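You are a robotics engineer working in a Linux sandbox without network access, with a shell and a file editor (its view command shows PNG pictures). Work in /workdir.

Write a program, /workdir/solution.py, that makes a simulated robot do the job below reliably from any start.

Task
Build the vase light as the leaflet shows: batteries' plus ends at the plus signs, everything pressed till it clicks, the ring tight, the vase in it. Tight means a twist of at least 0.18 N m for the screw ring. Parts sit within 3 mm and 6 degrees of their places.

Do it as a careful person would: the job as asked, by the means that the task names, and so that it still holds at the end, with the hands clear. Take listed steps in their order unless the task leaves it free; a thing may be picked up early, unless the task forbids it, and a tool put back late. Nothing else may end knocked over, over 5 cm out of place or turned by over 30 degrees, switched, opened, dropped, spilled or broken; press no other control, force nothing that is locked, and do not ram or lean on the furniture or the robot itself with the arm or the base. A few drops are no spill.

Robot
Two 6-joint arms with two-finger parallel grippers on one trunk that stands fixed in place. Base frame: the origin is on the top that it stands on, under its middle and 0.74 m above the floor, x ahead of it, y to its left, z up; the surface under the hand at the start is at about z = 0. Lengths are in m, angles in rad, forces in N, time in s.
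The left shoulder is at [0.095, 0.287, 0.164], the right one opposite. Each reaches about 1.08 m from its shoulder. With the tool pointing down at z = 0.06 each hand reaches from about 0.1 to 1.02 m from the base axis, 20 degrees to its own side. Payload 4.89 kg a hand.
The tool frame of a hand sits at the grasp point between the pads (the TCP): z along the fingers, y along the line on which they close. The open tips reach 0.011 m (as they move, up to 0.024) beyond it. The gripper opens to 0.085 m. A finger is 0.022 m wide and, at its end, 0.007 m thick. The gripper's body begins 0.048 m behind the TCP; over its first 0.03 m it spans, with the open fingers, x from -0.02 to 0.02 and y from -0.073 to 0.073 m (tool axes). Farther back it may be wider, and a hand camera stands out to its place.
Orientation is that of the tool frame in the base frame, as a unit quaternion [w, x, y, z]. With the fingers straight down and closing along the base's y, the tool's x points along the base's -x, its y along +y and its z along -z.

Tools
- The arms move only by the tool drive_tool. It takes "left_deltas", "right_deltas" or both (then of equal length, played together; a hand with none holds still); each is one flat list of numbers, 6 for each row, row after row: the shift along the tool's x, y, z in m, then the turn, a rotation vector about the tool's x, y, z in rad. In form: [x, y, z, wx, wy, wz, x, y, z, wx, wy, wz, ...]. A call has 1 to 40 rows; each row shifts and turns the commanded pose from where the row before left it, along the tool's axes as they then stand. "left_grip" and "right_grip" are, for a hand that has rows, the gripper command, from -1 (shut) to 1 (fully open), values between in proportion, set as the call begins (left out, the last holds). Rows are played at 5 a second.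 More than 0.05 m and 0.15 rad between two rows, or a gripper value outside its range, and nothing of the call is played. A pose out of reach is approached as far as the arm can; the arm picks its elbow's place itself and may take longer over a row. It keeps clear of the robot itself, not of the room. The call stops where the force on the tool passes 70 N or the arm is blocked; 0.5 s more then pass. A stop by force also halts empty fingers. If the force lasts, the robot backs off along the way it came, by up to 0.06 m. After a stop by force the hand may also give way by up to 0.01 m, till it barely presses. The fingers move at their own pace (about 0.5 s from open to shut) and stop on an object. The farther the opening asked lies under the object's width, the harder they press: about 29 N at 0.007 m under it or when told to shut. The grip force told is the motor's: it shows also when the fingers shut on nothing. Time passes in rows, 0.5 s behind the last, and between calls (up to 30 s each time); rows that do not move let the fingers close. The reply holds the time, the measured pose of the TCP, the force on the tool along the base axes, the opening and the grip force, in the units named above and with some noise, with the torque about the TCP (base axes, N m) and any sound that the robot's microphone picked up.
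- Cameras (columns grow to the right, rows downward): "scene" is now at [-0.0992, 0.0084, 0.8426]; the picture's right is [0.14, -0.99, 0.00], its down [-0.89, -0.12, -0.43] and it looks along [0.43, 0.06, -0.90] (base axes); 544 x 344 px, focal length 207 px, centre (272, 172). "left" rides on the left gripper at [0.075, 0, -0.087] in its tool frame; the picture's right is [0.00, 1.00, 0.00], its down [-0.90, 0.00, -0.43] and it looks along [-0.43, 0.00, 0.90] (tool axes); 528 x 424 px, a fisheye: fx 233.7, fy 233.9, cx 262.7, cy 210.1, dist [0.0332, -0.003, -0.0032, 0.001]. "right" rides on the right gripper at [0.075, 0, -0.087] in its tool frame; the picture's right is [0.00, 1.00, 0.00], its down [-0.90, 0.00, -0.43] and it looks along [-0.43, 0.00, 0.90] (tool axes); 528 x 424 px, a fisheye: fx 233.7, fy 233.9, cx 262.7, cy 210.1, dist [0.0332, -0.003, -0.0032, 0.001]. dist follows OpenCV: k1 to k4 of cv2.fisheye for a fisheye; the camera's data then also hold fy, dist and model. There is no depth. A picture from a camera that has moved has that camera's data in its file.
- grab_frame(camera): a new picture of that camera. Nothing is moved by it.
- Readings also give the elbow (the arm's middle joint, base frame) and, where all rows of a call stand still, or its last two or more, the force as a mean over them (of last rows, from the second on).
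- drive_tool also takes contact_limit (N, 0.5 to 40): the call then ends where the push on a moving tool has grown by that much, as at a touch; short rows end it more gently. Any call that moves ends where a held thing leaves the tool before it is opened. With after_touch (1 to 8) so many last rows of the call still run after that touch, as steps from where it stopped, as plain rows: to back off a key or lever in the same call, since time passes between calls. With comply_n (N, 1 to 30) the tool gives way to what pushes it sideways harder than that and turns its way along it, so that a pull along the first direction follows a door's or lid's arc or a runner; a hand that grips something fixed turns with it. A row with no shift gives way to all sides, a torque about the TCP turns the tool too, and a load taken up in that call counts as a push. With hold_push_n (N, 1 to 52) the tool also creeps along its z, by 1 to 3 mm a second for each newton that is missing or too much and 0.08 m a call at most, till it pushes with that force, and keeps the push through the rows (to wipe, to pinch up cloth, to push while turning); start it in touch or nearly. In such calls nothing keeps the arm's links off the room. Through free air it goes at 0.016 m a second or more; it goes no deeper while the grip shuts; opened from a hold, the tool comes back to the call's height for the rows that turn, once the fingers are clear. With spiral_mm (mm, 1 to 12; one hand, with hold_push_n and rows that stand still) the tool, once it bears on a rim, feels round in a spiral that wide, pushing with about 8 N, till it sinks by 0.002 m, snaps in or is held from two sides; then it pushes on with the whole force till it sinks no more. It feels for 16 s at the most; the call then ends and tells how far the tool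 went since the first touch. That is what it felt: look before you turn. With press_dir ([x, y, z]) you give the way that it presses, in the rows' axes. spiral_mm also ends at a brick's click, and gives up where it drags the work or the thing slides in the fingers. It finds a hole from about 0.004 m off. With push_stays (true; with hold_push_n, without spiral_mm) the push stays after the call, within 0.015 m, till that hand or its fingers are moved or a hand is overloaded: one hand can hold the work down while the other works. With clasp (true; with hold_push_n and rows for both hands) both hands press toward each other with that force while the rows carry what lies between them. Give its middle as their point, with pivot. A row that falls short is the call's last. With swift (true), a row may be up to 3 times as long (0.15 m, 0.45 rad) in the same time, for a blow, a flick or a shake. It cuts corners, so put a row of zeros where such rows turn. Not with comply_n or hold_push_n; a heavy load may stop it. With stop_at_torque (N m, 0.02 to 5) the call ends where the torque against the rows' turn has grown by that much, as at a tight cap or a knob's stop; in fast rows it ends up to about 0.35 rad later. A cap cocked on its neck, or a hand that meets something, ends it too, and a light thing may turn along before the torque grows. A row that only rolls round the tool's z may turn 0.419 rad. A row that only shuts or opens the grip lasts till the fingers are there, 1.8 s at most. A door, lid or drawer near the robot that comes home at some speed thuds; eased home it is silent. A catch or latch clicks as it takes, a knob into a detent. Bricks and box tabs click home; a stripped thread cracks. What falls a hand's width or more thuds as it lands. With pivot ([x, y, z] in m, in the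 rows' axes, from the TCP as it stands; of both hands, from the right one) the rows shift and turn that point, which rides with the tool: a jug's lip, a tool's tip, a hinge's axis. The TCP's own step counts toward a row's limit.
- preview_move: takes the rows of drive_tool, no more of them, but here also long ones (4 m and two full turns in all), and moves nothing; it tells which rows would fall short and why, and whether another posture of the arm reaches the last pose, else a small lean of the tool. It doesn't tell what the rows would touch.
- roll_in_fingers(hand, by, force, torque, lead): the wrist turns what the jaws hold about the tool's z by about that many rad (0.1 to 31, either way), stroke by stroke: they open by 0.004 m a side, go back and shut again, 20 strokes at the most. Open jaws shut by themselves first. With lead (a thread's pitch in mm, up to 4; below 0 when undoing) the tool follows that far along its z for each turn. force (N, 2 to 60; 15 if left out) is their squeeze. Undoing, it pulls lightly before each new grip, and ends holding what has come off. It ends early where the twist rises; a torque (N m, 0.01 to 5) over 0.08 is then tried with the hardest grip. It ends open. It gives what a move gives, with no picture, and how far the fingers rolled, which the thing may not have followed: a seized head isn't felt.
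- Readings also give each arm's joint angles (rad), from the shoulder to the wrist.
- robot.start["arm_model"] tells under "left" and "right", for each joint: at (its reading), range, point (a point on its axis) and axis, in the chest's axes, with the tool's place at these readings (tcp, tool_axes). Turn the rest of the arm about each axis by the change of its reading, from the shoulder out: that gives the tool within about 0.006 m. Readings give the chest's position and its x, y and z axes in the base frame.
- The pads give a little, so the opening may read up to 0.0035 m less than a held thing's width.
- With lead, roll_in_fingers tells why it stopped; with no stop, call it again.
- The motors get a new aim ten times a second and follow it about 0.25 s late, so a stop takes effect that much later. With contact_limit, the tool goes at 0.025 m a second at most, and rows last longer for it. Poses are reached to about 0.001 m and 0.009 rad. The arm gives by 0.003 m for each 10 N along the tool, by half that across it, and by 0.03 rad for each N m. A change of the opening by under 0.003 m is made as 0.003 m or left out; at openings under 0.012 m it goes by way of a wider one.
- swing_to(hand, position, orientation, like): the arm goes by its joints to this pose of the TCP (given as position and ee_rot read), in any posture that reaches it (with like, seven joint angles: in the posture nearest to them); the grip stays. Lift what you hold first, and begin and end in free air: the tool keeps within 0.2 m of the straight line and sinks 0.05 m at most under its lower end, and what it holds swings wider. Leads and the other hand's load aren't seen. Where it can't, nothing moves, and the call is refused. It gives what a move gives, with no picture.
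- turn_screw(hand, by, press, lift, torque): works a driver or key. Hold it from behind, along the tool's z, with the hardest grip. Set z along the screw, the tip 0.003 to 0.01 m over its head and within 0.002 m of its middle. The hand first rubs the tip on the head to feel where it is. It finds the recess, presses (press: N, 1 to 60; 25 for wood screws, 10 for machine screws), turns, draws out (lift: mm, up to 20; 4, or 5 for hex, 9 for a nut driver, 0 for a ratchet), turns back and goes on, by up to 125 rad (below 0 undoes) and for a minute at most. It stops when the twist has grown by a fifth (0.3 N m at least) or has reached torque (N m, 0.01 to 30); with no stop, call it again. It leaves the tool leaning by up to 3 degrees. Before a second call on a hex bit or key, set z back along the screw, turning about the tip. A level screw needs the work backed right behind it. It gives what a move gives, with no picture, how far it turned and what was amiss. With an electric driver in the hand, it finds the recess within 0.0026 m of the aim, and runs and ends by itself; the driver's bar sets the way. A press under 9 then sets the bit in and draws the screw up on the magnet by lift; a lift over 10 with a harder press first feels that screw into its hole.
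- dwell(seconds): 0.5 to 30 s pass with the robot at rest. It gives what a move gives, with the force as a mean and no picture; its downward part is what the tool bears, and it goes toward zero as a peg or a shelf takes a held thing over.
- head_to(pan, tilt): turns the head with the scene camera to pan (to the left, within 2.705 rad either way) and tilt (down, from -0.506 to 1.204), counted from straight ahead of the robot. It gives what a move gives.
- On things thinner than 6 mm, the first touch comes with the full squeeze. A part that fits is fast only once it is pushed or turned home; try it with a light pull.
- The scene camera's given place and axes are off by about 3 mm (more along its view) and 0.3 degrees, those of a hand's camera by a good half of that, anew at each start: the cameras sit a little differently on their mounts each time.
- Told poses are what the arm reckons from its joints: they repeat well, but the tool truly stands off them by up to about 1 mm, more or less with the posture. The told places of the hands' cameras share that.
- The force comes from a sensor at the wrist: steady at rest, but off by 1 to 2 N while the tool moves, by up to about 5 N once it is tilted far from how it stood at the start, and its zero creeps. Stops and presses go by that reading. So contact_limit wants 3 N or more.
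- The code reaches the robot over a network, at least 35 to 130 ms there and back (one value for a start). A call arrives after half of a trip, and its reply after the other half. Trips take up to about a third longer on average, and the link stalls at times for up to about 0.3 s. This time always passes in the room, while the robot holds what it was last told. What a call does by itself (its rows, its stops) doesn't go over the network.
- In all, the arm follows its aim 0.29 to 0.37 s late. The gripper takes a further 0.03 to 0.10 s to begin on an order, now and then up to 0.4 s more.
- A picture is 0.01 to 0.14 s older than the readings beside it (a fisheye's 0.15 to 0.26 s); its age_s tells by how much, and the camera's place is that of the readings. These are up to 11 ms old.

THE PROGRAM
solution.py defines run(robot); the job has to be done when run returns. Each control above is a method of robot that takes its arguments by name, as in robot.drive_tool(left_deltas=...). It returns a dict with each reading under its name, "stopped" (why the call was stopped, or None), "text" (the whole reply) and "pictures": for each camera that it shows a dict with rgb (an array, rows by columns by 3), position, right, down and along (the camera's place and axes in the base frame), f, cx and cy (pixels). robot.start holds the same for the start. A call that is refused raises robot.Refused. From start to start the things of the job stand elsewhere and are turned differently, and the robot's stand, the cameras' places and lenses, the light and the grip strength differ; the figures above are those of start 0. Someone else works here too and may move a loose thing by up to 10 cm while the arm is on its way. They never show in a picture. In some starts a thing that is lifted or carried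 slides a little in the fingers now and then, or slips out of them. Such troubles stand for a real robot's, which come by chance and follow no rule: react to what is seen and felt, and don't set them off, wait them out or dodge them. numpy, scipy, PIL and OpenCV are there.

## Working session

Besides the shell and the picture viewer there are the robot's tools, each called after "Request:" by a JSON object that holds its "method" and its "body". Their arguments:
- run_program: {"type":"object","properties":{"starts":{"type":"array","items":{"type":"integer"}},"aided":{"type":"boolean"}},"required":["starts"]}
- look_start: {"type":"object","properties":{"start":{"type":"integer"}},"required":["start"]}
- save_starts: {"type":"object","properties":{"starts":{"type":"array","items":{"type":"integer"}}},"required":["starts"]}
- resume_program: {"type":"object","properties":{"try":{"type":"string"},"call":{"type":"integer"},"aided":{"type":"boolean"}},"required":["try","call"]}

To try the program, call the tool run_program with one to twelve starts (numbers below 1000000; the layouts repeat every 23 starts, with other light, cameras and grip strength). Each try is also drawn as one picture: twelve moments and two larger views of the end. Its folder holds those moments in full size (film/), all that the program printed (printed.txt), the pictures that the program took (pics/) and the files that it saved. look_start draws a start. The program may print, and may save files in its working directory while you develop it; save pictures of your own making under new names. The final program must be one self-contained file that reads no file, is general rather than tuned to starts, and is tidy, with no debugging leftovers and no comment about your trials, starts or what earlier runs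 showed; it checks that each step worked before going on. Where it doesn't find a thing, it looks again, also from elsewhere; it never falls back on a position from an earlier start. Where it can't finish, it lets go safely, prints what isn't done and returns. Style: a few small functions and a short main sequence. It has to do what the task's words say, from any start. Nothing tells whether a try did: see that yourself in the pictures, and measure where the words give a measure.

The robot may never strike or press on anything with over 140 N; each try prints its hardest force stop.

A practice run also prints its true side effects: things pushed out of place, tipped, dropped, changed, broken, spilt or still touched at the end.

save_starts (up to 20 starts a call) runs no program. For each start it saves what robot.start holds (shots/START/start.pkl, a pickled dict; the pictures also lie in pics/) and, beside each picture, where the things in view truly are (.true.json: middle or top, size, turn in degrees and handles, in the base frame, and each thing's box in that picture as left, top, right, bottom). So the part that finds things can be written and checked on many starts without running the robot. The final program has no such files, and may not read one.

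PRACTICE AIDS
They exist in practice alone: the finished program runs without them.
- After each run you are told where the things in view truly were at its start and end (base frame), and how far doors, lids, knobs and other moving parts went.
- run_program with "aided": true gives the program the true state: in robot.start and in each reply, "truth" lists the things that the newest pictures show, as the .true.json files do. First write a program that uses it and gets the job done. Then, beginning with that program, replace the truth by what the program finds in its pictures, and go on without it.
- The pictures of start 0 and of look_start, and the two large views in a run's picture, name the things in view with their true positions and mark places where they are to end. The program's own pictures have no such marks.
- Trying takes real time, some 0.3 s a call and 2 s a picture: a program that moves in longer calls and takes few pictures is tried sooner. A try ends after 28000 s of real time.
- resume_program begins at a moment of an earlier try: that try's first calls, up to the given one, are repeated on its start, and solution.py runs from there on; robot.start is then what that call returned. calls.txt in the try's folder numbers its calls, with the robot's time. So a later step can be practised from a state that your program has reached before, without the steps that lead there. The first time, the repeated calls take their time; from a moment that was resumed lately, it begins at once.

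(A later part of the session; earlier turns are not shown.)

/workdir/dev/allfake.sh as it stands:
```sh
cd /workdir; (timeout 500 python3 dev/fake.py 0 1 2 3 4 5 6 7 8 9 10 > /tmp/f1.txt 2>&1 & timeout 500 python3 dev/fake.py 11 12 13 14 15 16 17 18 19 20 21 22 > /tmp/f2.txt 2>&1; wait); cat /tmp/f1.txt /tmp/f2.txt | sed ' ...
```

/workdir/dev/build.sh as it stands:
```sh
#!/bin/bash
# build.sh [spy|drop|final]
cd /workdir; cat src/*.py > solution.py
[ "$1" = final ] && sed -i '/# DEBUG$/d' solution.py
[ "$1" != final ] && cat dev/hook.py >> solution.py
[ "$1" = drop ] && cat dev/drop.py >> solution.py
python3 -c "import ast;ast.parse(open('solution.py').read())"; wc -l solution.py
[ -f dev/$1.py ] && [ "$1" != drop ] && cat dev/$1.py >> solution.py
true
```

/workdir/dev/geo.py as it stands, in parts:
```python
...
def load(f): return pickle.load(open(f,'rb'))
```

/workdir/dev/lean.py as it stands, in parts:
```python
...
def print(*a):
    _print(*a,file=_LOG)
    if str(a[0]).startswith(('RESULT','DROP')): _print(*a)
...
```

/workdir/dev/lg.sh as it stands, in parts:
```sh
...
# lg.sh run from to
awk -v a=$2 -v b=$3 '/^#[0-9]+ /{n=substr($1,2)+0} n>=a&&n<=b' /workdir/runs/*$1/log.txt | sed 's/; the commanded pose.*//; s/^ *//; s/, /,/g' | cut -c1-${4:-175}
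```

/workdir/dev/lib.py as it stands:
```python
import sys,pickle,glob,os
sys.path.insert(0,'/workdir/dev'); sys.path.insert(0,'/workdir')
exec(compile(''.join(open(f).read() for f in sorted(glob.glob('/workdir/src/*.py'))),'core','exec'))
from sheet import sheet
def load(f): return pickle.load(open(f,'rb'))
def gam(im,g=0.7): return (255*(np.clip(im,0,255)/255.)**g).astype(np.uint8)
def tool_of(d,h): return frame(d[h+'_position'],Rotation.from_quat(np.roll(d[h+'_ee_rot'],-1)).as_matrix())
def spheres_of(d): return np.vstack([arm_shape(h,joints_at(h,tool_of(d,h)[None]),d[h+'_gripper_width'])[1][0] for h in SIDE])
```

```bash
cd /workdir; cat runs/050_start333/printed.txt | cut -c1-200 | head -80; cat dev/hook.py
```

```text
0 | FAIL

# ---- practice only: a log of all calls and the pictures with their truth
import pickle as _pk, sys as _sys, time as _time
_LOG=open('log.txt','w',buffering=1); _print=print
def print(*a):
    _print(*a,file=_LOG); s=' '.join(map(str,a))
    if (': ' in s and not s.startswith(('#',' '))) or s.startswith(('slid','NO CL','cpu','not seen')): _print(s[:120])
def _true(t):
    k=t['name'].split()[-1]; yaw=np.radians(t['yaw'])+(np.pi/2 if k=='battery' else 0)
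    return pose(*t['centre'][:2],t['centre'][2]-0.007 if k=='battery' else max(0,t['foot_top_z'][0]),yaw)
_notice0=Room.notice
def _notice(self,picture,wanted=None):
    before=dict(self.places); seen=_notice0(self,picture,wanted); out=[]
    for p in seen+[p for p in self.places if p not in before]:
        ts=[_true(t) for t in self.robot.truth if t['name'].split()[-1]==p.kind]; P=self.places[p]; s=p.kind[:3]+['','~','^'][int(p.tipped)]
        if p not in before: s+='+NEW'+str(P[:3,3].round(3))
        elif apart(P,before[p])>.012: s+='+MOVED'+str(P[:3,3].round(3))
        if ts:
            e=step_between(min(ts,key=lambda t:apart(t,P)),P); s+='(%.1f %.1f%s)'%(e[0]*1000,e[1]*1000,'' if p.is_round else ' %.1fd'%np.degrees(e[5]))+('!WRONG' if norm(e[:2])>.012 else '')
        out.append(s)
    print('      seen',*out)
    if wanted and wanted not in seen: print('not seen',wanted.name)
    return seen
Room.notice=_notice
_form0=find_form
def find_form(picture,part,guess):
    if part.kind=="cover": return _form0(picture,part,guess)
    r=_form0(picture,part,guess); t=[t for t in _SPY[0].truth if t['name'].split()[-1]==part.kind]
    print(f"form: {part.kind} {part.tipped}->{r[2].tipped} {r[0]:.2f} yaw {np.degrees(step_between(guess[0],r[1])[5]):.0f} z{r[1][2,3]*1000:.0f}",*[f"true {x['tilt']} off {norm(r[1][:2,3]-x['centre'][:2])*1000:.0f}" for x in t]); return r
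_SPY=[]
_look0=Arm.look
def _look(self):
    h=self.held; p=_look0(self)
    if self.load and norm(h-self.held)>1e-4: print('      slid by',round((self.held[2,3]-h[2,3])*1000,1),round((self.held[1,3]-h[1,3])*1000) or '')
    return p
Arm.look=_look
class _Spy:
    def __init__(s,r): _SPY.append(s); s._r=r; s.start=r.start; s.Refused=r.Refused; s.truth=r.start.get('truth') or []; s.n=0; s.last={k:v for k,v in r.start.items() if k!='pictures'}; s.seen={}
    def __getattr__(s,name):
        def call(**kw):
            f=_sys._getframe(1); who=[]; room=None; part=None
            while f and len(who)<12:
                who.append(f.f_code.co_name); o=f.f_locals.get('self')
                if isinstance(o,Room): room=o
                if isinstance(o,Arm): room=o.room
                if part is None and isinstance(f.f_locals.get('part'),Part): part=f.f_locals['part'].name
                f=f.f_back
            who=[w for w in who if w not in('_follow','works','is_there','<genexpr>','drive','follow','run_route','look','_look','locate','_core_run','run','fit','fit_once','<module>','_run_code','_run_module_as_main')][:3]
            r=getattr(s._r,name)(**kw); s.n+=1
            if name=='grab_frame':
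                s.truth=r.get('truth') or []; c=kw['camera']
                _pk.dump(dict(pic=r['pictures'][c],truth=s.truth,pose=s.last,who=who,part=part,camera=c,n=s.n,
                    arms={a.hand:dict(aim=a.aim,opening=a.opening,load=a.load and a.load.name+'~'*int(a.load.tipped),held=a.held,mount=a.mount) for a in room.arms},table=room.table,leaflet=room.leaflet,
                    places={p.name+'~'*p.tipped:v for p,v in room.places.items()},last_seen={p.name:v for p,v in room.last_seen.items()},fitted=[p.name for p in room.fitted]),open(f'p{s.n:03d}.pkl','wb'))
                print(f'#{s.n} pic {c} {part} {who}')
                for t in s.truth:
                    k=t['name']; cur=(t['centre'],t['yaw'],t['tilt'])
                    if k!='battery' and k in s.seen and k.split()[-1] in [p.kind for p in STEPS+[PLINTH]] and (norm(np.subtract(cur[0],s.seen[k][0]))>0.0025 or abs(cur[2]-s.seen[k][2])>20) and not any(a.load and a.load.kind==k.split()[-1] for a in room.arms): print('      moved',k,s.seen[k],'->',cur)
                    s.seen[k]=cur
                    for a in room.arms:
                        if a.load and a.load.kind==k.split()[-1] and norm(np.subtract(t['centre'],a.tool[:3,3]))<0.08:
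                            print('      in hand',k,(transformed(inv(a.tool),np.array([t['centre']]))[0]*1000).round(1),'tilt',t['tilt'],'size',t['size'],t['foot_top_z'])
            else:
                s.last={k:v for k,v in r.items() if k!='pictures'}; h='left' if 'left_deltas' in kw else 'right'
                ex=[l for l in r['text'].split('\n') if not l.startswith(('t:','left_','right_','chest','head','left joints','right joints'))]
                print(f"#{s.n} t{r['t']:.0f} {h[0]} {'<'.join(who)} n{len(kw.get(h+'_deltas',[]))//6}",r[h+'_position'],'F',r[h+'_contact_force'],'w',r[h+'_gripper_width'],r[h+'_grasp_force'],*[e[:150] for e in ex])
            return r
        return call
_core_run=run
def run(robot):
    t=_time.process_time(); _core_run(_Spy(robot)); print('cpu',round(_time.process_time()-t,1))
_cover0=find_cover
def find_cover(picture,guess):
    r=_cover0(picture,guess); t=[t for t in _SPY[0].truth if 'cover' in t['name']]
    print(f"form: cover ->{r[2].tipped} {r[0]:.2f} tilt {np.degrees(np.arccos(min(r[1][2,2],1))):.0f} z{r[1][2,3]*1000:.0f}",*[f"true {x['tilt']} off {norm((r[1]@pose(z=.0095))[:3,3]-x['centre'])*1000:.0f}" for x in t]); return r
```

```bash
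cd /workdir; grep -nE "^(first|second|get|go|DROP|RESULT|FIT)|moved|MOVED|WRONG" runs/050_start336/log.txt | cut -c1-200 | head -70
```

```text
30:DROP:  first battery 0.075 25
66:RESULT:  True 0 55
71:DROP:  first battery 0.087 59
111:RESULT:  True 0 93
116:DROP:  first battery 0.139 97
157:RESULT:  True 0 132
162:DROP:  first battery 0.121 136
185:first battery: the first battery is not in the fingers
207:first battery: no hand gets at the first battery
210:      moved orange bud vase ([0.071, 0.115, 0.058], 80.0, 0) -> ([0.061, 0.191, 0.058], 5.0, 0)
226:RESULT:  True 2 187
232:DROP:  first battery 0.121 192
275:RESULT:  True 0 229
276:FIT:  229
310:first battery touch [-0.4  0.1  4.9] True
312:first battery pressed [-0.1  0.1  0. ] True
```

```bash
cd /workdir; grep -nE "^(first|second|get|go|DROP|RESULT|FIT)|moved|MOVED|WRONG|NEW" runs/050_start333/log.txt | cut -c1-200 | head -70
```

```text
6:      seen pli+NEW[ 0.182 -0.098  0.   ](-2.5 -1.8 -0.2d) cov+NEW[0.195 0.266 0.   ](-0.1 -3.4 179.8d) bat+NEW[0.356 0.222 0.008](-1.2 -2.9 2.0d) bat+NEW[0.359 0.179 0.008](-0.7 -2.4 1.0d) puc+NEW[ 
9:      seen pli(-1.3 -0.4 -0.6d) puc(1.8 -0.1) cap(0.1 1.5) vas+NEW[ 0.356 -0.311  0.   ](-0.9 0.6) rin+NEW[ 0.244 -0.478  0.   ](1.4 0.2)
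29:DROP:  first battery 0.075 24
33:      seen pli(0.3 -1.1 -0.3d) cov(0.9 -1.3 -179.9d) bat(0.8 -0.2 1.2d) puc(0.1 0.8) cap(-0.8 0.3) kno(0.2 -1.0) bat+NEW[0.359 0.225 0.004](0.8 -0.2 0.9d)
66:RESULT:  True 0 55
71:DROP:  first battery 0.104 59
100:first battery: the first battery is not seen
106:      seen pli(-1.6 -2.6 -0.9d) cov(1.3 -7.8 179.8d) bat(-1.2 -5.6 2.3d) puc(3.0 2.6) cap(-3.4 2.0) vas(-4.0 2.2) rin(3.3 3.2) bat+NEW[ 0.114 -0.103  0.022](-3.8 1.4 175.8d)
141:first battery: the first battery is not seen
170:first battery: the first battery is not seen
200:first battery: the first battery is not seen
229:first battery: the first battery is not seen
259:first battery: the first battery is not seen
288:first battery: the first battery is not seen
317:first battery: the first battery is not seen
347:first battery: the first battery is not seen
377:first battery: the first battery is not seen
406:first battery: the first battery is not seen
435:first battery: the first battery is not seen
436:RESULT:  False 11 299
```

```bash
cd /workdir; sed -n 183,226p runs/050_start336/log.txt | sed 's/; the commanded pose.*//' | cut -c1-220; echo; sed -n 95,141p runs/050_start333/log.txt | sed 's/; the commanded pose.*//' | cut -c1-220
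```

```text
#154 t264 l travel<set_down<fetch n24 [0.2574, 0.0623, 0.1869] F [0.0, 0.2, -0.1] w 0.0128 44.3
#155 t265 l move<set_down<fetch n5 [0.2571, 0.0626, 0.1065] F [0.2, -0.4, 0.4] w 0.0 31.4 stopped in row 3 (left hand): the held thing left the tool
first battery: the first battery is not in the fingers
#156 t266 l rise<back_off<get n5 [0.2571, 0.0629, 0.2] F [-0.4, 0.0, -0.5] w 0.0 31.3
#157 t268 l travel<look_at<search n6 [0.257, 0.1033, 0.3605] F [0.2, -0.5, 0.1] w 0.0852 0.0
#158 pic left first battery ['look_at', 'search', 'get']
      seen pli(-1.0 -1.2 0.4d) vas(1.4 1.8) rin(-0.2 -0.2) cov(-1.6 0.0 0.0d) puc(-0.5 -1.3) cap(-0.7 -0.6) bat+NEW[0.095 0.1   0.   ](-1.3 -1.4 177.7d)
#159 t271 l travel<home_in<come_over n7 [0.0803, 0.1556, 0.26] F [0.0, -0.2, 0.5] w 0.0472 0.0
#160 pic left vase ['home_in', 'come_over', 'take']
      seen vas(-0.1 -0.0) puc(-0.9 -0.9) cap(-0.3 -0.2) bat(-1.2 0.3 179.4d)
#161 t274 l move<home_in<come_over n5 [0.0814, 0.1539, 0.1552] F [-0.4, 0.0, 0.5] w 0.0472 0.1
#162 pic left vase ['home_in', 'come_over', 'take']
      seen vas(0.3 0.3) puc(-0.6 -1.2) cap(-0.2 -0.5) bat(-0.9 -0.4 -179.5d)
#163 t275 l move<home_in<come_over n3 [0.0708, 0.1153, 0.1547] F [0.2, 0.3, 0.4] w 0.0472 0.0
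#164 t276 l move<settle<grasp n3 [0.0707, 0.1153, 0.1447] F [0.0, 0.1, 0.4] w 0.0472 0.0
#165 t280 l feel<lower<grasp n12 [0.0709, 0.115, 0.1106] F [-0.2, -0.3, 0.2] w 0.0472 0.1
#166 t282 l grasp<take<reach_for n1 [0.0708, 0.115, 0.1108] F [-0.8, -0.4, 0.5] w 0.0352 44.0
#167 t283 l move<lift<reach_for n6 [0.0709, 0.1156, 0.2603] F [-0.7, -0.1, -1.2] w 0.0348 42.2
#168 t287 l travel<set_down<reach_for n14 [0.0599, 0.1902, 0.2603] F [-0.7, -0.4, -0.6] w 0.0344 41.1
#169 t289 l move<set_down<reach_for n5 [0.0601, 0.1899, 0.1443] F [-0.2, -0.8, 0.1] w 0.0344 40.5
#170 t292 l feel<lower<set_down n16 [0.06, 0.1902, 0.1109] F [-0.2, 0.3, 1.5] w 0.0344 40.4 stopped in row 14 (left hand): the force on the tool changed by as much as was asked
#171 t293 l feel<lower<set_down n5 [0.0601, 0.1902, 0.1109] F [0.2, 0.2, 1.7] w 0.0344 40.7 stopped in row 3 (left hand): the force on the tool changed by as much as was asked
#172 t294 l release<set_down<reach_for n1 [0.0601, 0.1902, 0.1109] F [-0.4, -0.3, 0.6] w 0.046 0.1
#173 t296 l move<release<set_down n6 [0.0602, 0.1902, 0.2609] F [-0.8, 0.1, -0.5] w 0.046 0.2
first battery: no hand gets at the first battery
#174 t299 l travel<look_at<search n8 [0.1301, 0.1199, 0.3003] F [-0.7, -0.1, 0.3] w 0.0852 0.0
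#175 pic left first battery ['look_at', 'search', 'get']
      moved orange bud vase ([0.071, 0.115, 0.058], 80.0, 0) -> ([0.061, 0.191, 0.058], 5.0, 0)
      seen pli(-0.6 -1.1 0.4d) rin(1.2 0.6) puc(-1.0 -0.8) cap(-0.3 -0.4) vas(-0.4 1.1) bat+NEW[0.095 0.099 0.   ](-1.1 -0.4 -179.7d)
#176 t302 l stand_aside<travel<home_in n11 [0.4597, -0.015, 0.3669] F [-0.7, -0.4, 0.4] w 0.0852 0.1
#177 t311 r travel<home_in<come_over n40 [0.0685, 0.0671, 0.1777] F [1.0, -0.2, 0.0] w 0.0272 0.0
#178 t312 r travel<home_in<come_over n2 [0.0686, 0.0671, 0.1778] F [1.0, 0.0, 0.2] w 0.0272 0.0
#179 pic right first battery ['home_in', 'come_over', 'take']
      seen puc(0.7 -1.5) cap(2.2 -1.2) vas(-1.4 -0.4) bat(0.8 -0.6 179.8d)
#180 t314 r move<home_in<come_over n5 [0.0792, 0.0811, 0.072] F [0.9, 0.3, 0.3] w 0.0272 0.0
#181 pic right first battery ['home_in', 'come_over', 'take']
      seen cap(2.1 -1.0) bat(0.2 -0.1 179.5d)
#182 t316 r move<home_in<come_over n3 [0.0933, 0.0967, 0.0724] F [0.6, 0.0, 0.1] w 0.0272 0.1
#183 t317 r move<settle<grasp n3 [0.0931, 0.0969, 0.0613] F [0.8, 0.0, 0.2] w 0.0272 0.1
#184 t318 r move<settle<grasp n3 [0.0945, 0.0981, 0.0614] F [0.5, 0.0, 0.2] w 0.0272 0.1
#185 t322 r feel<lower<grasp n12 [0.0946, 0.0981, 0.0275] F [1.0, 0.0, 0.2] w 0.0272 0.0
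#186 t323 r grasp<take<fetch n1 [0.0947, 0.0981, 0.0273] F [0.9, -0.4, 0.2] w 0.014 43.4
#187 t325 r move<lift<fetch n6 [0.0944, 0.0978, 0.1777] F [0.6, 0.0, -0.2] w 0.014 43.7
RESULT:  True 2 187

#76 pic left first battery ['look_at', 'search', 'get']
      seen pli(-2.3 0.2 -0.4d) cov(-2.1 -2.3 179.9d) bat(-2.9 -1.0 1.0d)
#77 t125 l travel<look_at<search n12 [0.4759, 0.3549, 0.3581] F [-0.2, -0.7, -0.2] w 0.0853 0.1
#78 pic left first battery ['look_at', 'search', 'get']
      seen cov(2.3 -1.8 -180.0d) bat(1.1 -2.0 1.0d) kno(2.4 0.3)
first battery: the first battery is not seen
#79 t130 l travel<look_at<search n17 [0.1492, -0.1024, 0.2989] F [0.2, 0.0, 0.0] w 0.0853 0.1
#80 pic left first battery ['look_at', 'search', 'get']
      seen pli(-1.4 -1.8 -0.8d) puc(2.1 2.3) vas(-2.7 1.7)
#81 t132 l travel<look_at<search n4 [0.1494, -0.1023, 0.3595] F [0.1, 0.2, -1.0] w 0.0853 0.1
#82 pic left first battery ['look_at', 'search', 'get']
      seen pli(-1.6 -2.6 -0.9d) cov(1.3 -7.8 179.8d) bat(-1.2 -5.6 2.3d) puc(3.0 2.6) cap(-3.4 2.0) vas(-4.0 2.2) rin(3.3 3.2) bat+NEW[ 0.114 -0.103  0.022](-3.8 1.4 175.8d)
#83 t136 l stand_aside<travel<home_in n11 [0.4479, -0.0074, 0.2296] F [-0.3, -0.8, 0.2] w 0.0853 0.2
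#84 t139 r travel<home_in<come_over n12 [0.1018, -0.0653, 0.2009] F [0.5, -0.1, 0.5] w 0.0267 0.0
#85 pic right first battery ['home_in', 'come_over', 'take']
      seen pli(-0.1 0.3 -0.5d) cap(0.8 0.2)
not seen first battery
#86 t141 r travel<look_at<search n5 [0.0945, -0.0683, 0.3007] F [-0.3, 0.4, -0.1] w 0.0853 0.0
#87 pic right first battery ['look_at', 'search', 'fetch']
      seen pli(0.1 0.5 -0.5d) bat(-0.6 0.6 2.8d) puc(-0.5 -1.1) cap(1.1 -0.0) kno(-1.4 -1.1)
#88 t143 r travel<look_at<search n4 [0.0947, -0.0684, 0.3607] F [-0.3, 0.1, 0.0] w 0.0853 0.2
#89 pic right first battery ['look_at', 'search', 'fetch']
      seen pli(0.6 0.3 -0.4d) bat(-0.2 1.0 2.3d) puc(-1.0 -0.6) cap(1.0 -0.9) kno(-1.7 -0.4)
#90 t145 r travel<look_at<search n4 [0.069, -0.0593, 0.301] F [-0.1, 0.1, 0.7] w 0.0853 0.1
#91 pic right first battery ['look_at', 'search', 'fetch']
      seen pli(0.4 0.5 -0.3d) puc(-0.1 -0.3) cap(1.1 -0.1)
#92 t155 r stand_aside<travel<look_at n40 [-0.2274, -0.914, 0.2341] F [0.3, -0.3, 0.1] w 0.0853 0.0
#93 t156 r stand_aside<travel<look_at n3 [-0.2647, -0.8968, 0.2314] F [0.2, 0.0, 0.6] w 0.0853 0.1
#94 t159 l travel<look_at<search n11 [0.2509, -0.2716, 0.2999] F [0.3, 0.4, -0.7] w 0.0853 0.1
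#95 pic left first battery ['look_at', 'search', 'fetch']
      seen pli(-0.4 -3.0 -0.6d) puc(1.2 1.9) cap(-2.3 1.0) vas(-2.4 0.0) rin(1.6 1.2)
#96 t163 l travel<look_at<search n14 [0.2266, 0.1625, 0.3583] F [0.3, -0.6, 0.1] w 0.0853 0.0
#97 pic left first battery ['look_at', 'search', 'fetch']
      seen pli(0.9 -1.0 -0.6d) cov(2.8 -1.2 -179.7d) bat(2.5 -0.2 1.0d) kno(0.7 1.2) cap(0.7 -0.7)
#98 t166 l travel<look_at<search n8 [0.4083, 0.0096, 0.3593] F [-0.3, 0.1, 0.0] w 0.0853 0.1
#99 pic left first battery ['look_at', 'search', 'fetch']
      seen pli(0.6 -1.9 -0.8d) bat(3.3 -3.1 1.3d) puc(1.1 2.2) cap(-2.0 0.1) kno(2.8 0.6)
#100 t171 l travel<look_at<search n19 [0.0903, 0.2461, 0.3576] F [0.4, 0.1, -0.3] w 0.0853 0.1
#101 pic left first battery ['look_at', 'search', 'fetch']
      seen cov(-3.6 -1.9 180.0d) bat(-3.9 -0.3 0.1d)
#102 t175 r travel<look_at<search n15 [0.0917, -0.574, 0.3608] F [-0.4, 0.1, -0.1] w 0.0853 0.0
#103 pic right first battery ['look_at', 'search', 'fetch']
      seen
#104 t179 l travel<look_at<search n12 [0.4897, 0.2999, 0.3583] F [-0.1, -0.2, 0.1] w 0.0853 0.0
#105 pic left first battery ['look_at', 'search', 'fetch']
      seen cov(-1.5 -0.1 179.9d) bat(-1.5 0.7 0.2d) cap(2.0 2.3) kno(-0.9 -3.0)
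first battery: the first battery is not seen
```

```bash
cd /workdir/dev; export OMP_NUM_THREADS=1 OPENBLAS_NUM_THREADS=1; cat crop.py | head -30; python3 pv.py 050_start333 80 82 85 87; python3 - <<'E'
import pickle
for n in (80,82,85,87):
    d=pickle.load(open(f'/workdir/runs/050_start333/p{n:03d}.pkl','rb'))
    print([ (t['name'],t['centre'],t['yaw'],t['tilt'],t['foot_top_z']) for t in d['truth'] if t['name']=='battery' or 'plinth' in t['name']])
E
```

```text
# crop.py run n... : close crops round the second battery's seat, with truth
from data import *
import lib
ims=[]
for a in sys.argv[1:]:
    if not a.isdigit(): run_=glob.glob(f'/workdir/runs/*{a}')[-1]; continue
    d=load(f'{run_}/p{int(a):03d}.pkl'); P=Picture(d['pic'],told_camera(d['pic']))
    c=[v for k,v in d['places'].items() if k==d['part']][0]; u,v=np.int32(P.pixels(c[None,:3,3])[0])
    im=cv2.copyMakeBorder(gam(d['pic']['rgb'])[:,:,::-1].copy(),100,100,100,100,0)[v+20:v+180,u+20:u+180]; im=cv2.resize(im,(320,320)); cv2.putText(im,run_[-2:]+' '+a,(5,20),0,.6,(0,255,255),2); ims.append(im)
    pl=[t for t in d['truth'] if 'plinth' in t['name']][0]; T=pose(*pl['centre'][:2],0,np.radians(pl['yaw']))
    print(a,[((transformed(inv(T),np.array([t['centre']]))[0]*1000).round().tolist(),round((t['yaw']-pl['yaw']+180)%360-180),t['tilt'],t['foot_top_z']) for t in d['truth'] if t['name']=='battery'],'est',(transformed(inv(T),c[None,:3,3])[0]*1000).round())
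sheet('/tmp/a.png',ims,min(4,len(ims)))
80 ['pli v1.00 s0.82 l0.88', 'puc v1.00 s0.77 l0.82', 'cap v0.63 s0.23 l0.93', 'vas v1.00 s0.71 l0.79', 'rin v0.31 s0.71 l0.83'] ['plinth', 'puck', 'vase']
82 ['pli v1.00 s0.81 l0.88', 'cov v0.92 s0.75 l0.75', 'bat v1.00 s0.66 l0.70', 'puc v1.00 s0.77 l0.82', 'cap v1.00 s0.87 l0.95', 'kno v0.25 s0.00 l0.68', 'vas v1.00 s0.71 l0.76', 'rin v1.00 s0.58 l0.79'] ['plinth', 'cover', 'battery', 'puck', 'cap', 'vase', 'ring']
85 ['pli v1.00 s0.84 l0.87', 'cap v1.00 s0.92 l0.92', 'bat v1.00 s0.33 l0.40'] ['plinth', 'cap', 'battery']
87 ['pli v1.00 s0.80 l0.88', 'bat v1.00 s0.72 l0.72', 'puc v0.95 s0.84 l0.84', 'cap v1.00 s0.96 l0.96', 'kno v1.00 s0.69 l0.92'] ['plinth', 'battery', 'puck', 'cap', 'knob']
[('walnut plinth', [0.183, -0.095, 0.021], 29.0, 0, [0.0, 0.042]), ('battery', [0.114, -0.099, 0.032], 23.0, 141, [0.011, 0.053]), ('battery', [0.36, 0.181, 0.015], -86.0, 11, [0.007, 0.024])]
[('walnut plinth', [0.183, -0.095, 0.021], 29.0, 0, [0.0, 0.042]), ('battery', [0.114, -0.099, 0.032], 23.0, 141, [0.011, 0.053]), ('battery', [0.36, 0.181, 0.015], -86.0, 11, [0.007, 0.024])]
[('walnut plinth', [0.183, -0.095, 0.021], 29.0, 0, [0.0, 0.042]), ('battery', [0.114, -0.099, 0.032], 23.0, 141, [0.011, 0.053]), ('battery', [0.36, 0.181, 0.015], -86.0, 11, [0.007, 0.024])]
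[('walnut plinth', [0.183, -0.095, 0.021], 29.0, 0, [0.0, 0.042]), ('battery', [0.114, -0.099, 0.032], 23.0, 141, [0.011, 0.053]), ('battery', [0.36, 0.181, 0.015], -86.0, 11, [0.007, 0.024])]
```

View /tmp/a.png

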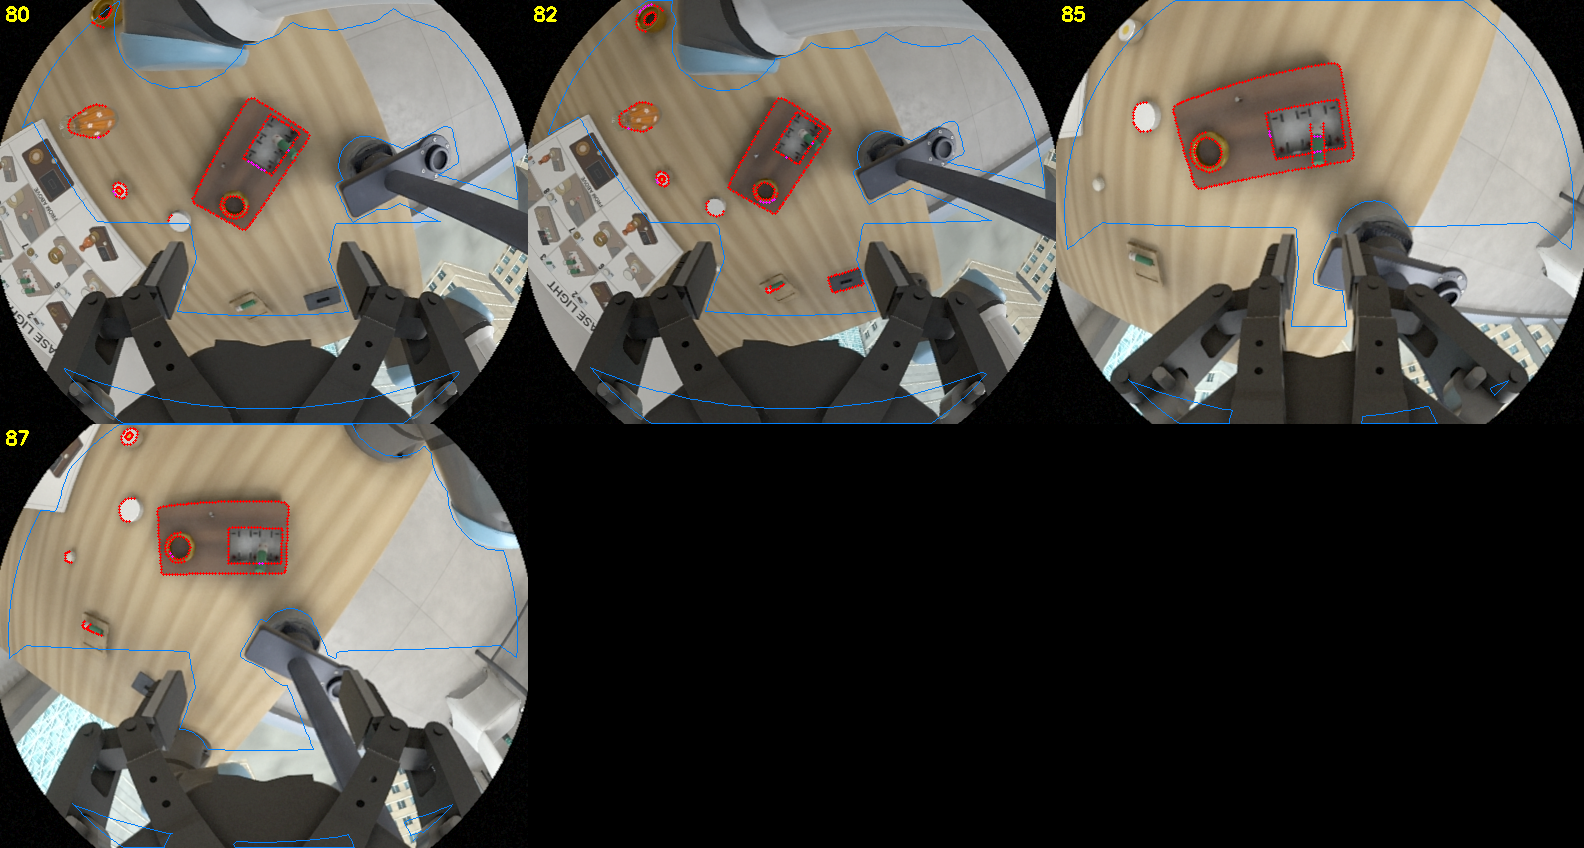

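```bash
cd /workdir; export OMP_NUM_THREADS=1 OPENBLAS_NUM_THREADS=1; bash dev/build.sh spy; time bash dev/allfake.sh 2>&1 | tail -30; grep -n '.\{121,\}' src/*.py | grep -v DEBUG; cat dev/lean.py; cat dev/drop.py
```

```text
1726 solution.py
0 cpu 2 t 287  l:bat l:bat l:cov l:puc l:cap l:rin r:kno r:vas []
1 cpu 4 t 300  l:bat l:bat l:cov l:puc l:cap r:rin/0.2 r:rin r:kno r:vas []
2 cpu 11 t 348  r:bat r:bat r:cov r:puc l:cap/0.5 l:cap l:rin l:kno l:vas []
3 cpu 2 t 302  l:bat l:bat l:cov/0.2 l:cov l:puc l:cap l:rin l:kno l:vas []
4 cpu 3 t 300  r:bat r:bat l:cov/0.5 r:cov r:puc r:cap r:rin r:kno r:vas []
5 cpu 7 t 360  l:bat r:bat l:bat l:cov/0.2 l:cov r:puc r:cap r:rin l:kno/0.2 l:kno l:vas []
6 cpu 34 t 432  r:pli (0.04,7) l:bat l:bat r:bat l:cov/0.4 l:cov r:puc r:cap/0.4 r:cap r:rin l:kno r:kno r:vas []
7 cpu 20 t 420  r:pli (0.03,-33) l:bat r:bat l:bat r:bat l:cov r:cov r:puc r:cap r:rin l:kno l:vas []
8 cpu 5 t 313  r:bat r:bat r:cov l:puc l:cap l:rin r:kno r:vas []
9 cpu 12 t 365  l:bat l:bat l:cov r:puc l:puc l:cap r:rin l:rin l:kno l:vas []
10 cpu 26 t 381  l:bat l:bat l:cov l:puc r:cap/0.2 r:cap r:rin/0.2 r:rin l:kno/0.2 l:kno l:vas []
11 cpu 5 t 339  r:bat r:bat l:cov/0.4 l:cov l:puc l:cap l:rin/0.2 l:rin l:kno l:vas []
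12 cpu 4 t 410  l:bat/0.2 l:bat/0.2 l:bat/0.2 l:bat l:bat/0.2 l:bat l:cov l:puc r:cap/0.2 r:cap r:rin l:kno r:vas []
13 cpu 2 t 276  l:bat l:bat l:cov r:puc r:cap r:rin l:kno r:vas []
14 cpu 8 t 285  l:bat l:bat r:cov r:puc r:cap r:rin l:kno l:vas []
15 cpu 2 t 297  l:bat l:bat l:cov r:puc l:cap r:rin l:kno l:vas []
16 cpu 8 t 312  l:bat l:bat l:cov l:puc l:cap/0.2 r:cap r:rin r:kno r:vas []
17 cpu 27 t 319  l:pli (0.03,5) l:bat l:bat l:cov r:puc r:cap r:rin l:kno r:kno r:vas []
18 cpu 28 t 426  l:bat r:bat l:bat r:bat l:cov r:cov r:puc r:cap r:rin l:kno r:kno r:vas []
19 cpu 6 t 332  l:bat l:bat r:cov r:puc r:cap l:rin r:kno r:vas []
20 cpu 6 t 357  l:bat r:bat l:bat l:cov l:puc l:cap r:rin/0.2 r:rin l:kno l:vas []
21 cpu 17 t 379  l:pli (0.01,28) l:bat l:bat l:cov r:puc l:puc l:cap r:rin/0.2 l:rin l:kno l:vas []
22 cpu 4 t 299  l:bat l:bat r:cov r:puc r:cap l:rin l:kno l:vas []

# ---- practice only: drops the cover near the holder and the plinth
def print(*a):
    _print(*a,file=_LOG)
    if str(a[0]).startswith(('RESULT','DROP')): _print(*a)
def _core_run(robot):
    room = Room(robot)
    room.arms = arms = [Arm(robot, hand, room) for hand in SIDE]
    arms[0].other, arms[1].other = arms[1], arms[0]
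    works("survey", room.survey)
    slots=[room.search(arms,b).copy() for b in STEPS[:2]]
    for b in STEPS[:2]: works(b.name, partial(fit, arms, b))
    R=np.random.default_rng(int(np.asarray(robot.start['pictures']['scene']['rgb'])[:50].sum()))
    used=[0]
    def get(part,tried):
        used[0]=tried
        if tried%4==3: room.snags.clear(); room.barred.clear()
        back_off(arms); put_back(arms)
        for _ in range(6):
            if room.form_of(part).tipped: turn_up(arms, room.form_of(part))
        fetch(arms,part)
    part=COVER
    works(part.name,partial(get,part))
    for k in range(4):
        if not any(a.load for a in arms) and not works(part.name,partial(get,part)): print('RESULT: failed after slip'); return
        arm=[a for a in arms if a.load][0]
        for _ in range(20):
            at=slots[R.integers(2)]@pose(*R.normal(0,0.03,2),R.uniform(.05,.15)) if R.random()<.3 else room.search(arms,PLINTH)@pose(*R.uniform(-1,1,2)*[.12,.075],R.uniform(.07,.16))
            tools=at@spins(12)@pose(pitch=R.uniform(-.25,.25))@inv(arm.held); m=arm.rate(approach(tools)[:,2:],room.blocks(),arm.opening,arm.load)
            if np.isfinite(m).any(): break
        T=tools[R.choice(np.flatnonzero(np.isfinite(m)))]
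        def drop(tried):
            arm.travel(approach(T)[2:]); arm.move(T)
        if not works('drop',drop,1): continue
        arm.drive(opening=arm.opening+.02,rest=2); arm.load=None; room.lost(part,arm.tool); arm.move(backed(T,.07)); arm.look()
        print('DROP: ',[(t['centre'],t['tilt']) for t in robot.truth if t['name']==part.name])
        ok=works(part.name,partial(get,part))
        if ok:
            [a for a in arms if a.load][0].look(); print('RESULT: ',used[0],robot.n)
        else: print('RESULT: failed',part.name); return
    print('RESULT: seat',works(part.name,partial(fit,arms,part)))

# ---- practice only: lets things fall on purpose, to try the recovery
_follow0=Arm.follow; _R=[]; _when={}
def _follow(self,poses,opening=None):
    if not _R:
        _R.append(np.random.default_rng(int(np.asarray(self.robot.start['pictures']['scene']['rgb'])[:50].sum())))
        for p in STEPS:
            if _R[0].random()<dict(battery=.15,cover=.2,vase=.35).get(p.kind,.65): _when[p]=_R[0].choice([0,1,1,1,2,3],p=[.35,.15,.15,.15,.15,.05])
        print('# drops',{p.name:int(k) for p,k in _when.items()})
    if self.load in _when:
        _when[self.load]-=1
        if _when[self.load]<0:
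            del _when[self.load]; k=_R[0].integers(len(poses)//2,len(poses)) if len(poses)<7 else _R[0].integers(1,len(poses)); w=self.opening
            self.drive(poses[:k]); print('DROP: ',self.load.name,self.aim[:3,3].round(2))
            self.drive(poses[k:k+4],min(w+.012,.085),rest=1); self.drive(opening=0.0,rest=1); self.opening=w; self.check_grip()
    return _follow0(self,poses,opening)
Arm.follow=_follow
real	2m4.662s
user	3m58.542s
sys	0m0.670s
```

```bash
cd /workdir; rm -rf src_v6; cp -r src src_v6; bash dev/build.sh lean
```

```text
1726 solution.py
```

Request:
{"method": "run_program", "body": {"starts": [324,327,330,333,336,339], "aided": true}}

```text
start 324: the program ran to its end; ended at 416 s after 251 calls; force stops 0; side effects: none; picture: runs/051_start324/film.png
truly, at the start (base frame, m): walnut plinth middle [0.179, -0.071, 0.021], turned -161.0 degrees; diffuser cap middle [0.162, -0.364, 0.008], turned 15.0 degrees; orange bud vase middle [0.355, -0.116, 0.058], turned -180.0 degrees; battery middle [0.214, 0.216, 0.015], turned -82.0 degrees; battery middle [0.22, 0.172, 0.015], turned -82.0 degrees; battery cover middle [0.326, 0.136, 0.01], turned 167.0 degrees; lamp puck middle [0.33, -0.3, 0.012], turned -126.0 degrees; screw ring middle [0.314, -0.369, 0.016], turned -177.0 degrees; leaflet middle [0.559, -0.285, 0.133], turned -78.0 degrees
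truly, at the end (base frame, m): walnut plinth middle [0.179, -0.071, 0.021], turned -161.0 degrees; diffuser cap middle [0.162, -0.364, 0.008], turned 15.0 degrees; orange bud vase middle [0.355, -0.116, 0.058], turned -180.0 degrees; battery middle [0.247, -0.061, 0.019], turned -161.0 degrees; battery middle [0.217, -0.071, 0.019], turned -161.0 degrees; battery cover middle [0.232, -0.066, 0.037], turned 19.0 degrees; lamp puck middle [0.33, -0.3, 0.012], turned -126.0 degrees; screw ring middle [0.314, -0.369, 0.016], turned -177.0 degrees; dimmer knob middle [0.078, 0.289, 0.009], turned 45.0 degrees; cell holder middle [0.217, 0.195, 0.005], turned -82.0 degrees; leaflet middle [0.559, -0.285, 0.133], turned -78.0 degrees
DROP:  [([0.193, -0.07, 0.04], 0)]
RESULT:  0 100
DROP:  [([0.106, -0.002, 0.026], 23)]
RESULT:  0 138
DROP:  [([0.216, 0.199, 0.021], 0)]
RESULT:  0 177
DROP:  [([0.192, 0.261, 0.017], 9)]
RESULT:  1 221
RESULT: seat True

start 327: the program ran to its end; ended at 473 s after 271 calls; force stops 0; side effects: none; picture: runs/051_start327/film.png
truly, at the start (base frame, m): walnut plinth middle [0.325, 0.311, 0.021], turned -51.0 degrees; diffuser cap middle [0.316, 0.124, 0.008], turned 101.0 degrees; orange bud vase middle [0.207, -0.108, 0.058], turned 54.0 degrees; battery middle [0.429, 0.559, 0.015], turned -110.0 degrees; battery middle [0.414, 0.517, 0.015], turned -110.0 degrees; battery cover middle [0.242, 0.606, 0.01], turned -4.0 degrees; lamp puck middle [0.114, 0.215, 0.012], turned 172.0 degrees; screw ring middle [0.128, 0.014, 0.016], turned -178.0 degrees; dimmer knob middle [0.277, 0.493, 0.009], turned -161.0 degrees; cell holder middle [0.422, 0.539, 0.006], turned -110.0 degrees; leaflet middle [0.612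, 0.182, 0.133], turned -77.0 degrees; corner post middle [0.285, -0.265, 0.054], turned -90.0 degrees
truly, at the end (base frame, m): walnut plinth middle [0.325, 0.311, 0.021], turned -52.0 degrees; diffuser cap middle [0.316, 0.124, 0.008], turned 101.0 degrees; orange bud vase middle [0.207, -0.108, 0.058], turned 54.0 degrees; battery middle [0.313, 0.347, 0.019], turned -51.0 degrees; battery middle [0.293, 0.372, 0.019], turned -51.0 degrees; battery cover middle [0.303, 0.36, 0.037], turned 128.0 degrees; lamp puck middle [0.114, 0.215, 0.012], turned 172.0 degrees; screw ring middle [0.128, 0.014, 0.016], turned -178.0 degrees; dimmer knob middle [0.321, 0.454, 0.009], turned -151.0 degrees; cell holder middle [0.422, 0.539, 0.006], turned -110.0 degrees; leaflet middle [0.612, 0.182, 0.133], turned -77.0 degrees; corner post middle [0.285, -0.265, 0.054], turned -90.0 degrees
DROP:  [([0.281, 0.232, 0.027], 24)]
RESULT:  0 143
DROP:  [([0.31, 0.326, 0.04], 0)]
RESULT:  0 181
DROP:  [([0.191, 0.207, 0.01], 180)]
RESULT:  2 241
RESULT: seat True

start 330: the program ran to its end; ended at 400 s after 242 calls; force stops 0; side effects: none; picture: runs/051_start330/film.png
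truly, at the start (base frame, m): walnut plinth middle [0.192, -0.048, 0.021], turned 95.0 degrees; diffuser cap middle [0.298, -0.245, 0.008], turned -106.0 degrees; orange bud vase middle [0.3, -0.402, 0.058], turned -179.0 degrees; battery middle [0.336, 0.256, 0.015], turned -93.0 degrees; battery middle [0.334, 0.212, 0.015], turned -93.0 degrees; battery cover middle [0.221, 0.172, 0.01], turned -110.0 degrees; lamp puck middle [0.126, -0.232, 0.012], turned -93.0 degrees; screw ring middle [0.05, -0.172, 0.016], turned -112.0 degrees; dimmer knob middle [0.265, 0.34, 0.009], turned 165.0 degrees; leaflet middle [0.624, -0.115, 0.133], turned -98.0 degrees; cell holder middle [0.335, 0.235, 0.006], turned -93.0 degrees; corner post middle [0.285, -0.615, 0.054], turned -90.0 degrees
truly, at the end (base frame, m): walnut plinth middle [0.192, -0.048, 0.021], turned 94.0 degrees; diffuser cap middle [0.298, -0.245, 0.008], turned -106.0 degrees; orange bud vase middle [0.3, -0.402, 0.058], turned -179.0 degrees; battery middle [0.182, -0.085, 0.019], turned 94.0 degrees; battery middle [0.185, -0.117, 0.019], turned 94.0 degrees; battery cover middle [0.184, -0.101, 0.037], turned -86.0 degrees; lamp puck middle [0.126, -0.232, 0.012], turned -93.0 degrees; screw ring middle [0.05, -0.172, 0.016], turned -112.0 degrees; dimmer knob middle [0.265, 0.34, 0.009], turned 165.0 degrees; cell holder middle [0.335, 0.235, 0.005], turned -93.0 degrees; dome nut middle [0.208, -0.775, 0.009], turned -90.0 degrees; dome nut middle [0.208, -0.72, 0.009], turned -90.0 degrees
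DROP:  [([0.143, -0.054, 0.04], 0)]
RESULT:  1 109
DROP:  [([0.353, -0.138, 0.01], 180)]
RESULT:  1 158
DROP:  [([0.3, -0.152, 0.01], 0)]
RESULT:  0 177
DROP:  [([0.318, 0.296, 0.018], 12)]
RESULT:  0 216
RESULT: seat True

start 333: the program ran to its end; ended at 522 s after 296 calls; force stops 0; side effects: none; picture: runs/051_start333/film.png
truly, at the start (base frame, m): walnut plinth middle [0.183, -0.095, 0.021], turned 29.0 degrees; diffuser cap middle [0.353, -0.071, 0.008], turned 121.0 degrees; orange bud vase middle [0.356, -0.31, 0.058], turned 142.0 degrees; battery middle [0.357, 0.225, 0.015], turned -86.0 degrees; battery middle [0.36, 0.181, 0.015], turned -86.0 degrees; battery cover middle [0.196, 0.269, 0.01], turned -11.0 degrees; lamp puck middle [0.413, -0.187, 0.012], turned -125.0 degrees; screw ring middle [0.245, -0.477, 0.016], turned -128.0 degrees; dimmer knob middle [0.461, 0.063, 0.009], turned -80.0 degrees; leaflet middle [0.605, -0.226, 0.133], turned -91.0 degrees; cell holder middle [0.358, 0.204, 0.006], turned -86.0 degrees
truly, at the end (base frame, m): walnut plinth middle [0.182, -0.095, 0.021], turned 28.0 degrees; diffuser cap middle [0.373, -0.084, 0.008], turned 115.0 degrees; orange bud vase middle [0.356, -0.31, 0.058], turned 142.0 degrees; battery middle [0.117, -0.116, 0.019], turned 28.0 degrees; battery middle [0.145, -0.101, 0.019], turned 28.0 degrees; battery cover middle [0.131, -0.109, 0.037], turned -152.0 degrees; lamp puck middle [0.416, -0.189, 0.012], turned -125.0 degrees; screw ring middle [0.245, -0.477, 0.016], turned -128.0 degrees; corner post middle [0.285, -0.815, 0.054], turned -90.0 degrees; corner post middle [0.285, -0.765, 0.054], turned -90.0 degrees; corner post middle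 [0.285, -0.715, 0.054], turned -90.0 degrees; corner post middle [0.285, -0.665, 0.054], turned -90.0 degrees; dome nut middle [0.208, -0.825, 0.009], turned -90.0 degrees; post holder middle [0.285, -0.74, 0.012], turned -90.0 degrees; dome nut middle [0.208, -0.77, 0.009], turned -90.0 degrees; dome nut middle [0.208, -0.715, 0.009], turned -90.0 degrees
DROP:  [([0.184, -0.079, 0.045], 12)]
RESULT:  0 118
DROP:  [([0.215, 0.106, 0.01], 180)]
RESULT:  1 177
DROP:  [([0.353, -0.011, 0.01], 180)]
RESULT:  1 220
DROP:  [([0.384, -0.156, 0.021], 29)]
RESULT:  0 266
RESULT: seat True

start 336: the program ran to its end; ended at 349 s after 222 calls; force stops 0; side effects: none; picture: runs/051_start336/film.png
truly, at the start (base frame, m): walnut plinth middle [0.347, 0.206, 0.021], turned -135.0 degrees; diffuser cap middle [0.203, 0.133, 0.008], turned -125.0 degrees; orange bud vase middle [0.071, 0.115, 0.058], turned 80.0 degrees; battery middle [0.668, 0.399, 0.015], turned -100.0 degrees; battery middle [0.66, 0.356, 0.015], turned -100.0 degrees; battery cover middle [0.257, 0.394, 0.01], turned 81.0 degrees; lamp puck middle [0.122, 0.02, 0.012], turned -137.0 degrees; screw ring middle [0.186, 0.31, 0.016], turned 128.0 degrees; dimmer knob middle [0.53, 0.596, 0.009], turned -16.0 degrees; leaflet middle [0.483, 0.002, 0.133], turned -140.0 degrees; cell holder middle [0.664, 0.379, 0.006], turned -100.0 degrees
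truly, at the end (base frame, m): walnut plinth middle [0.347, 0.206, 0.021], turned -135.0 degrees; diffuser cap middle [0.203, 0.133, 0.008], turned -125.0 degrees; orange bud vase middle [0.071, 0.115, 0.058], turned 80.0 degrees; battery middle [0.381, 0.223, 0.019], turned -134.0 degrees; battery middle [0.404, 0.246, 0.019], turned -135.0 degrees; battery cover middle [0.392, 0.234, 0.037], turned 45.0 degrees; lamp puck middle [0.122, 0.02, 0.012], turned -137.0 degrees; screw ring middle [0.186, 0.31, 0.016], turned 128.0 degrees; leaflet middle [0.483, 0.002, 0.133], turned -140.0 degrees; cell holder middle [0.664, 0.379, 0.006], turned -100.0 degrees; corner post middle [-0.057, -0.106, 0.054], turned -135.0 degrees; corner post middle [-0.092, -0.141, 0.054], turned -135.0 degrees; lantern roof middle [-0.042, -0.269, 0.028], turned -135.0 degrees; post holder middle [-0.11, -0.159, 0.012], turned -135.0 degrees
DROP:  [([0.306, 0.204, 0.046], 17)]
RESULT:  0 108
DROP:  [([0.426, 0.334, 0.01], 0)]
RESULT:  1 130
DROP:  [([0.253, 0.081, 0.01], 0)]
RESULT:  0 148
DROP:  [([0.605, 0.354, 0.017], 10)]
RESULT:  1 192
RESULT: seat True

start 339: the program ran to its end; ended at 376 s after 237 calls; force stops 0; side effects: none; picture: runs/051_start339/film.png
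truly, at the start (base frame, m): walnut plinth middle [0.3, 0.429, 0.021], turned -95.0 degrees; diffuser cap middle [0.253, 0.23, 0.008], turned -14.0 degrees; orange bud vase middle [0.231, 0.102, 0.058], turned 38.0 degrees; battery middle [0.633, 0.516, 0.015], turned -141.0 degrees; battery middle [0.598, 0.489, 0.015], turned -141.0 degrees; battery cover middle [0.528, 0.612, 0.01], turned -14.0 degrees; lamp puck middle [0.126, 0.043, 0.012], turned 116.0 degrees; screw ring middle [0.152, 0.184, 0.016], turned 21.0 degrees; dimmer knob middle [0.657, 0.64, 0.009], turned -123.0 degrees; leaflet middle [0.521, 0.032, 0.133], turned -117.0 degrees
truly, at the end (base frame, m): walnut plinth middle [0.301, 0.43, 0.021], turned -95.0 degrees; diffuser cap middle [0.253, 0.23, 0.008], turned -14.0 degrees; orange bud vase middle [0.231, 0.102, 0.058], turned 38.0 degrees; battery middle [0.319, 0.497, 0.019], turned -95.0 degrees; battery middle [0.316, 0.465, 0.019], turned -95.0 degrees; battery cover middle [0.317, 0.481, 0.037], turned 85.0 degrees; lamp puck middle [0.126, 0.043, 0.012], turned 116.0 degrees; screw ring middle [0.152, 0.184, 0.016], turned 21.0 degrees; dimmer knob middle [0.657, 0.64, 0.009], turned -123.0 degrees; leaflet middle [0.521, 0.032, 0.133], turned -117.0 degrees; cell holder middle [0.617, 0.503, 0.006], turned -141.0 degrees
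DROP:  [([0.344, 0.434, 0.04], 0)]
RESULT:  0 108
DROP:  [([0.331, 0.467, 0.04], 0)]
RESULT:  0 147
DROP:  [([0.331, 0.472, 0.04], 0)]
RESULT:  0 184
DROP:  [([0.684, 0.459, 0.01], 0)]
RESULT:  1 208
RESULT: seat True
```

```bash
cd /workdir; bash dev/build.sh drop
```

```text
1743 solution.py
```

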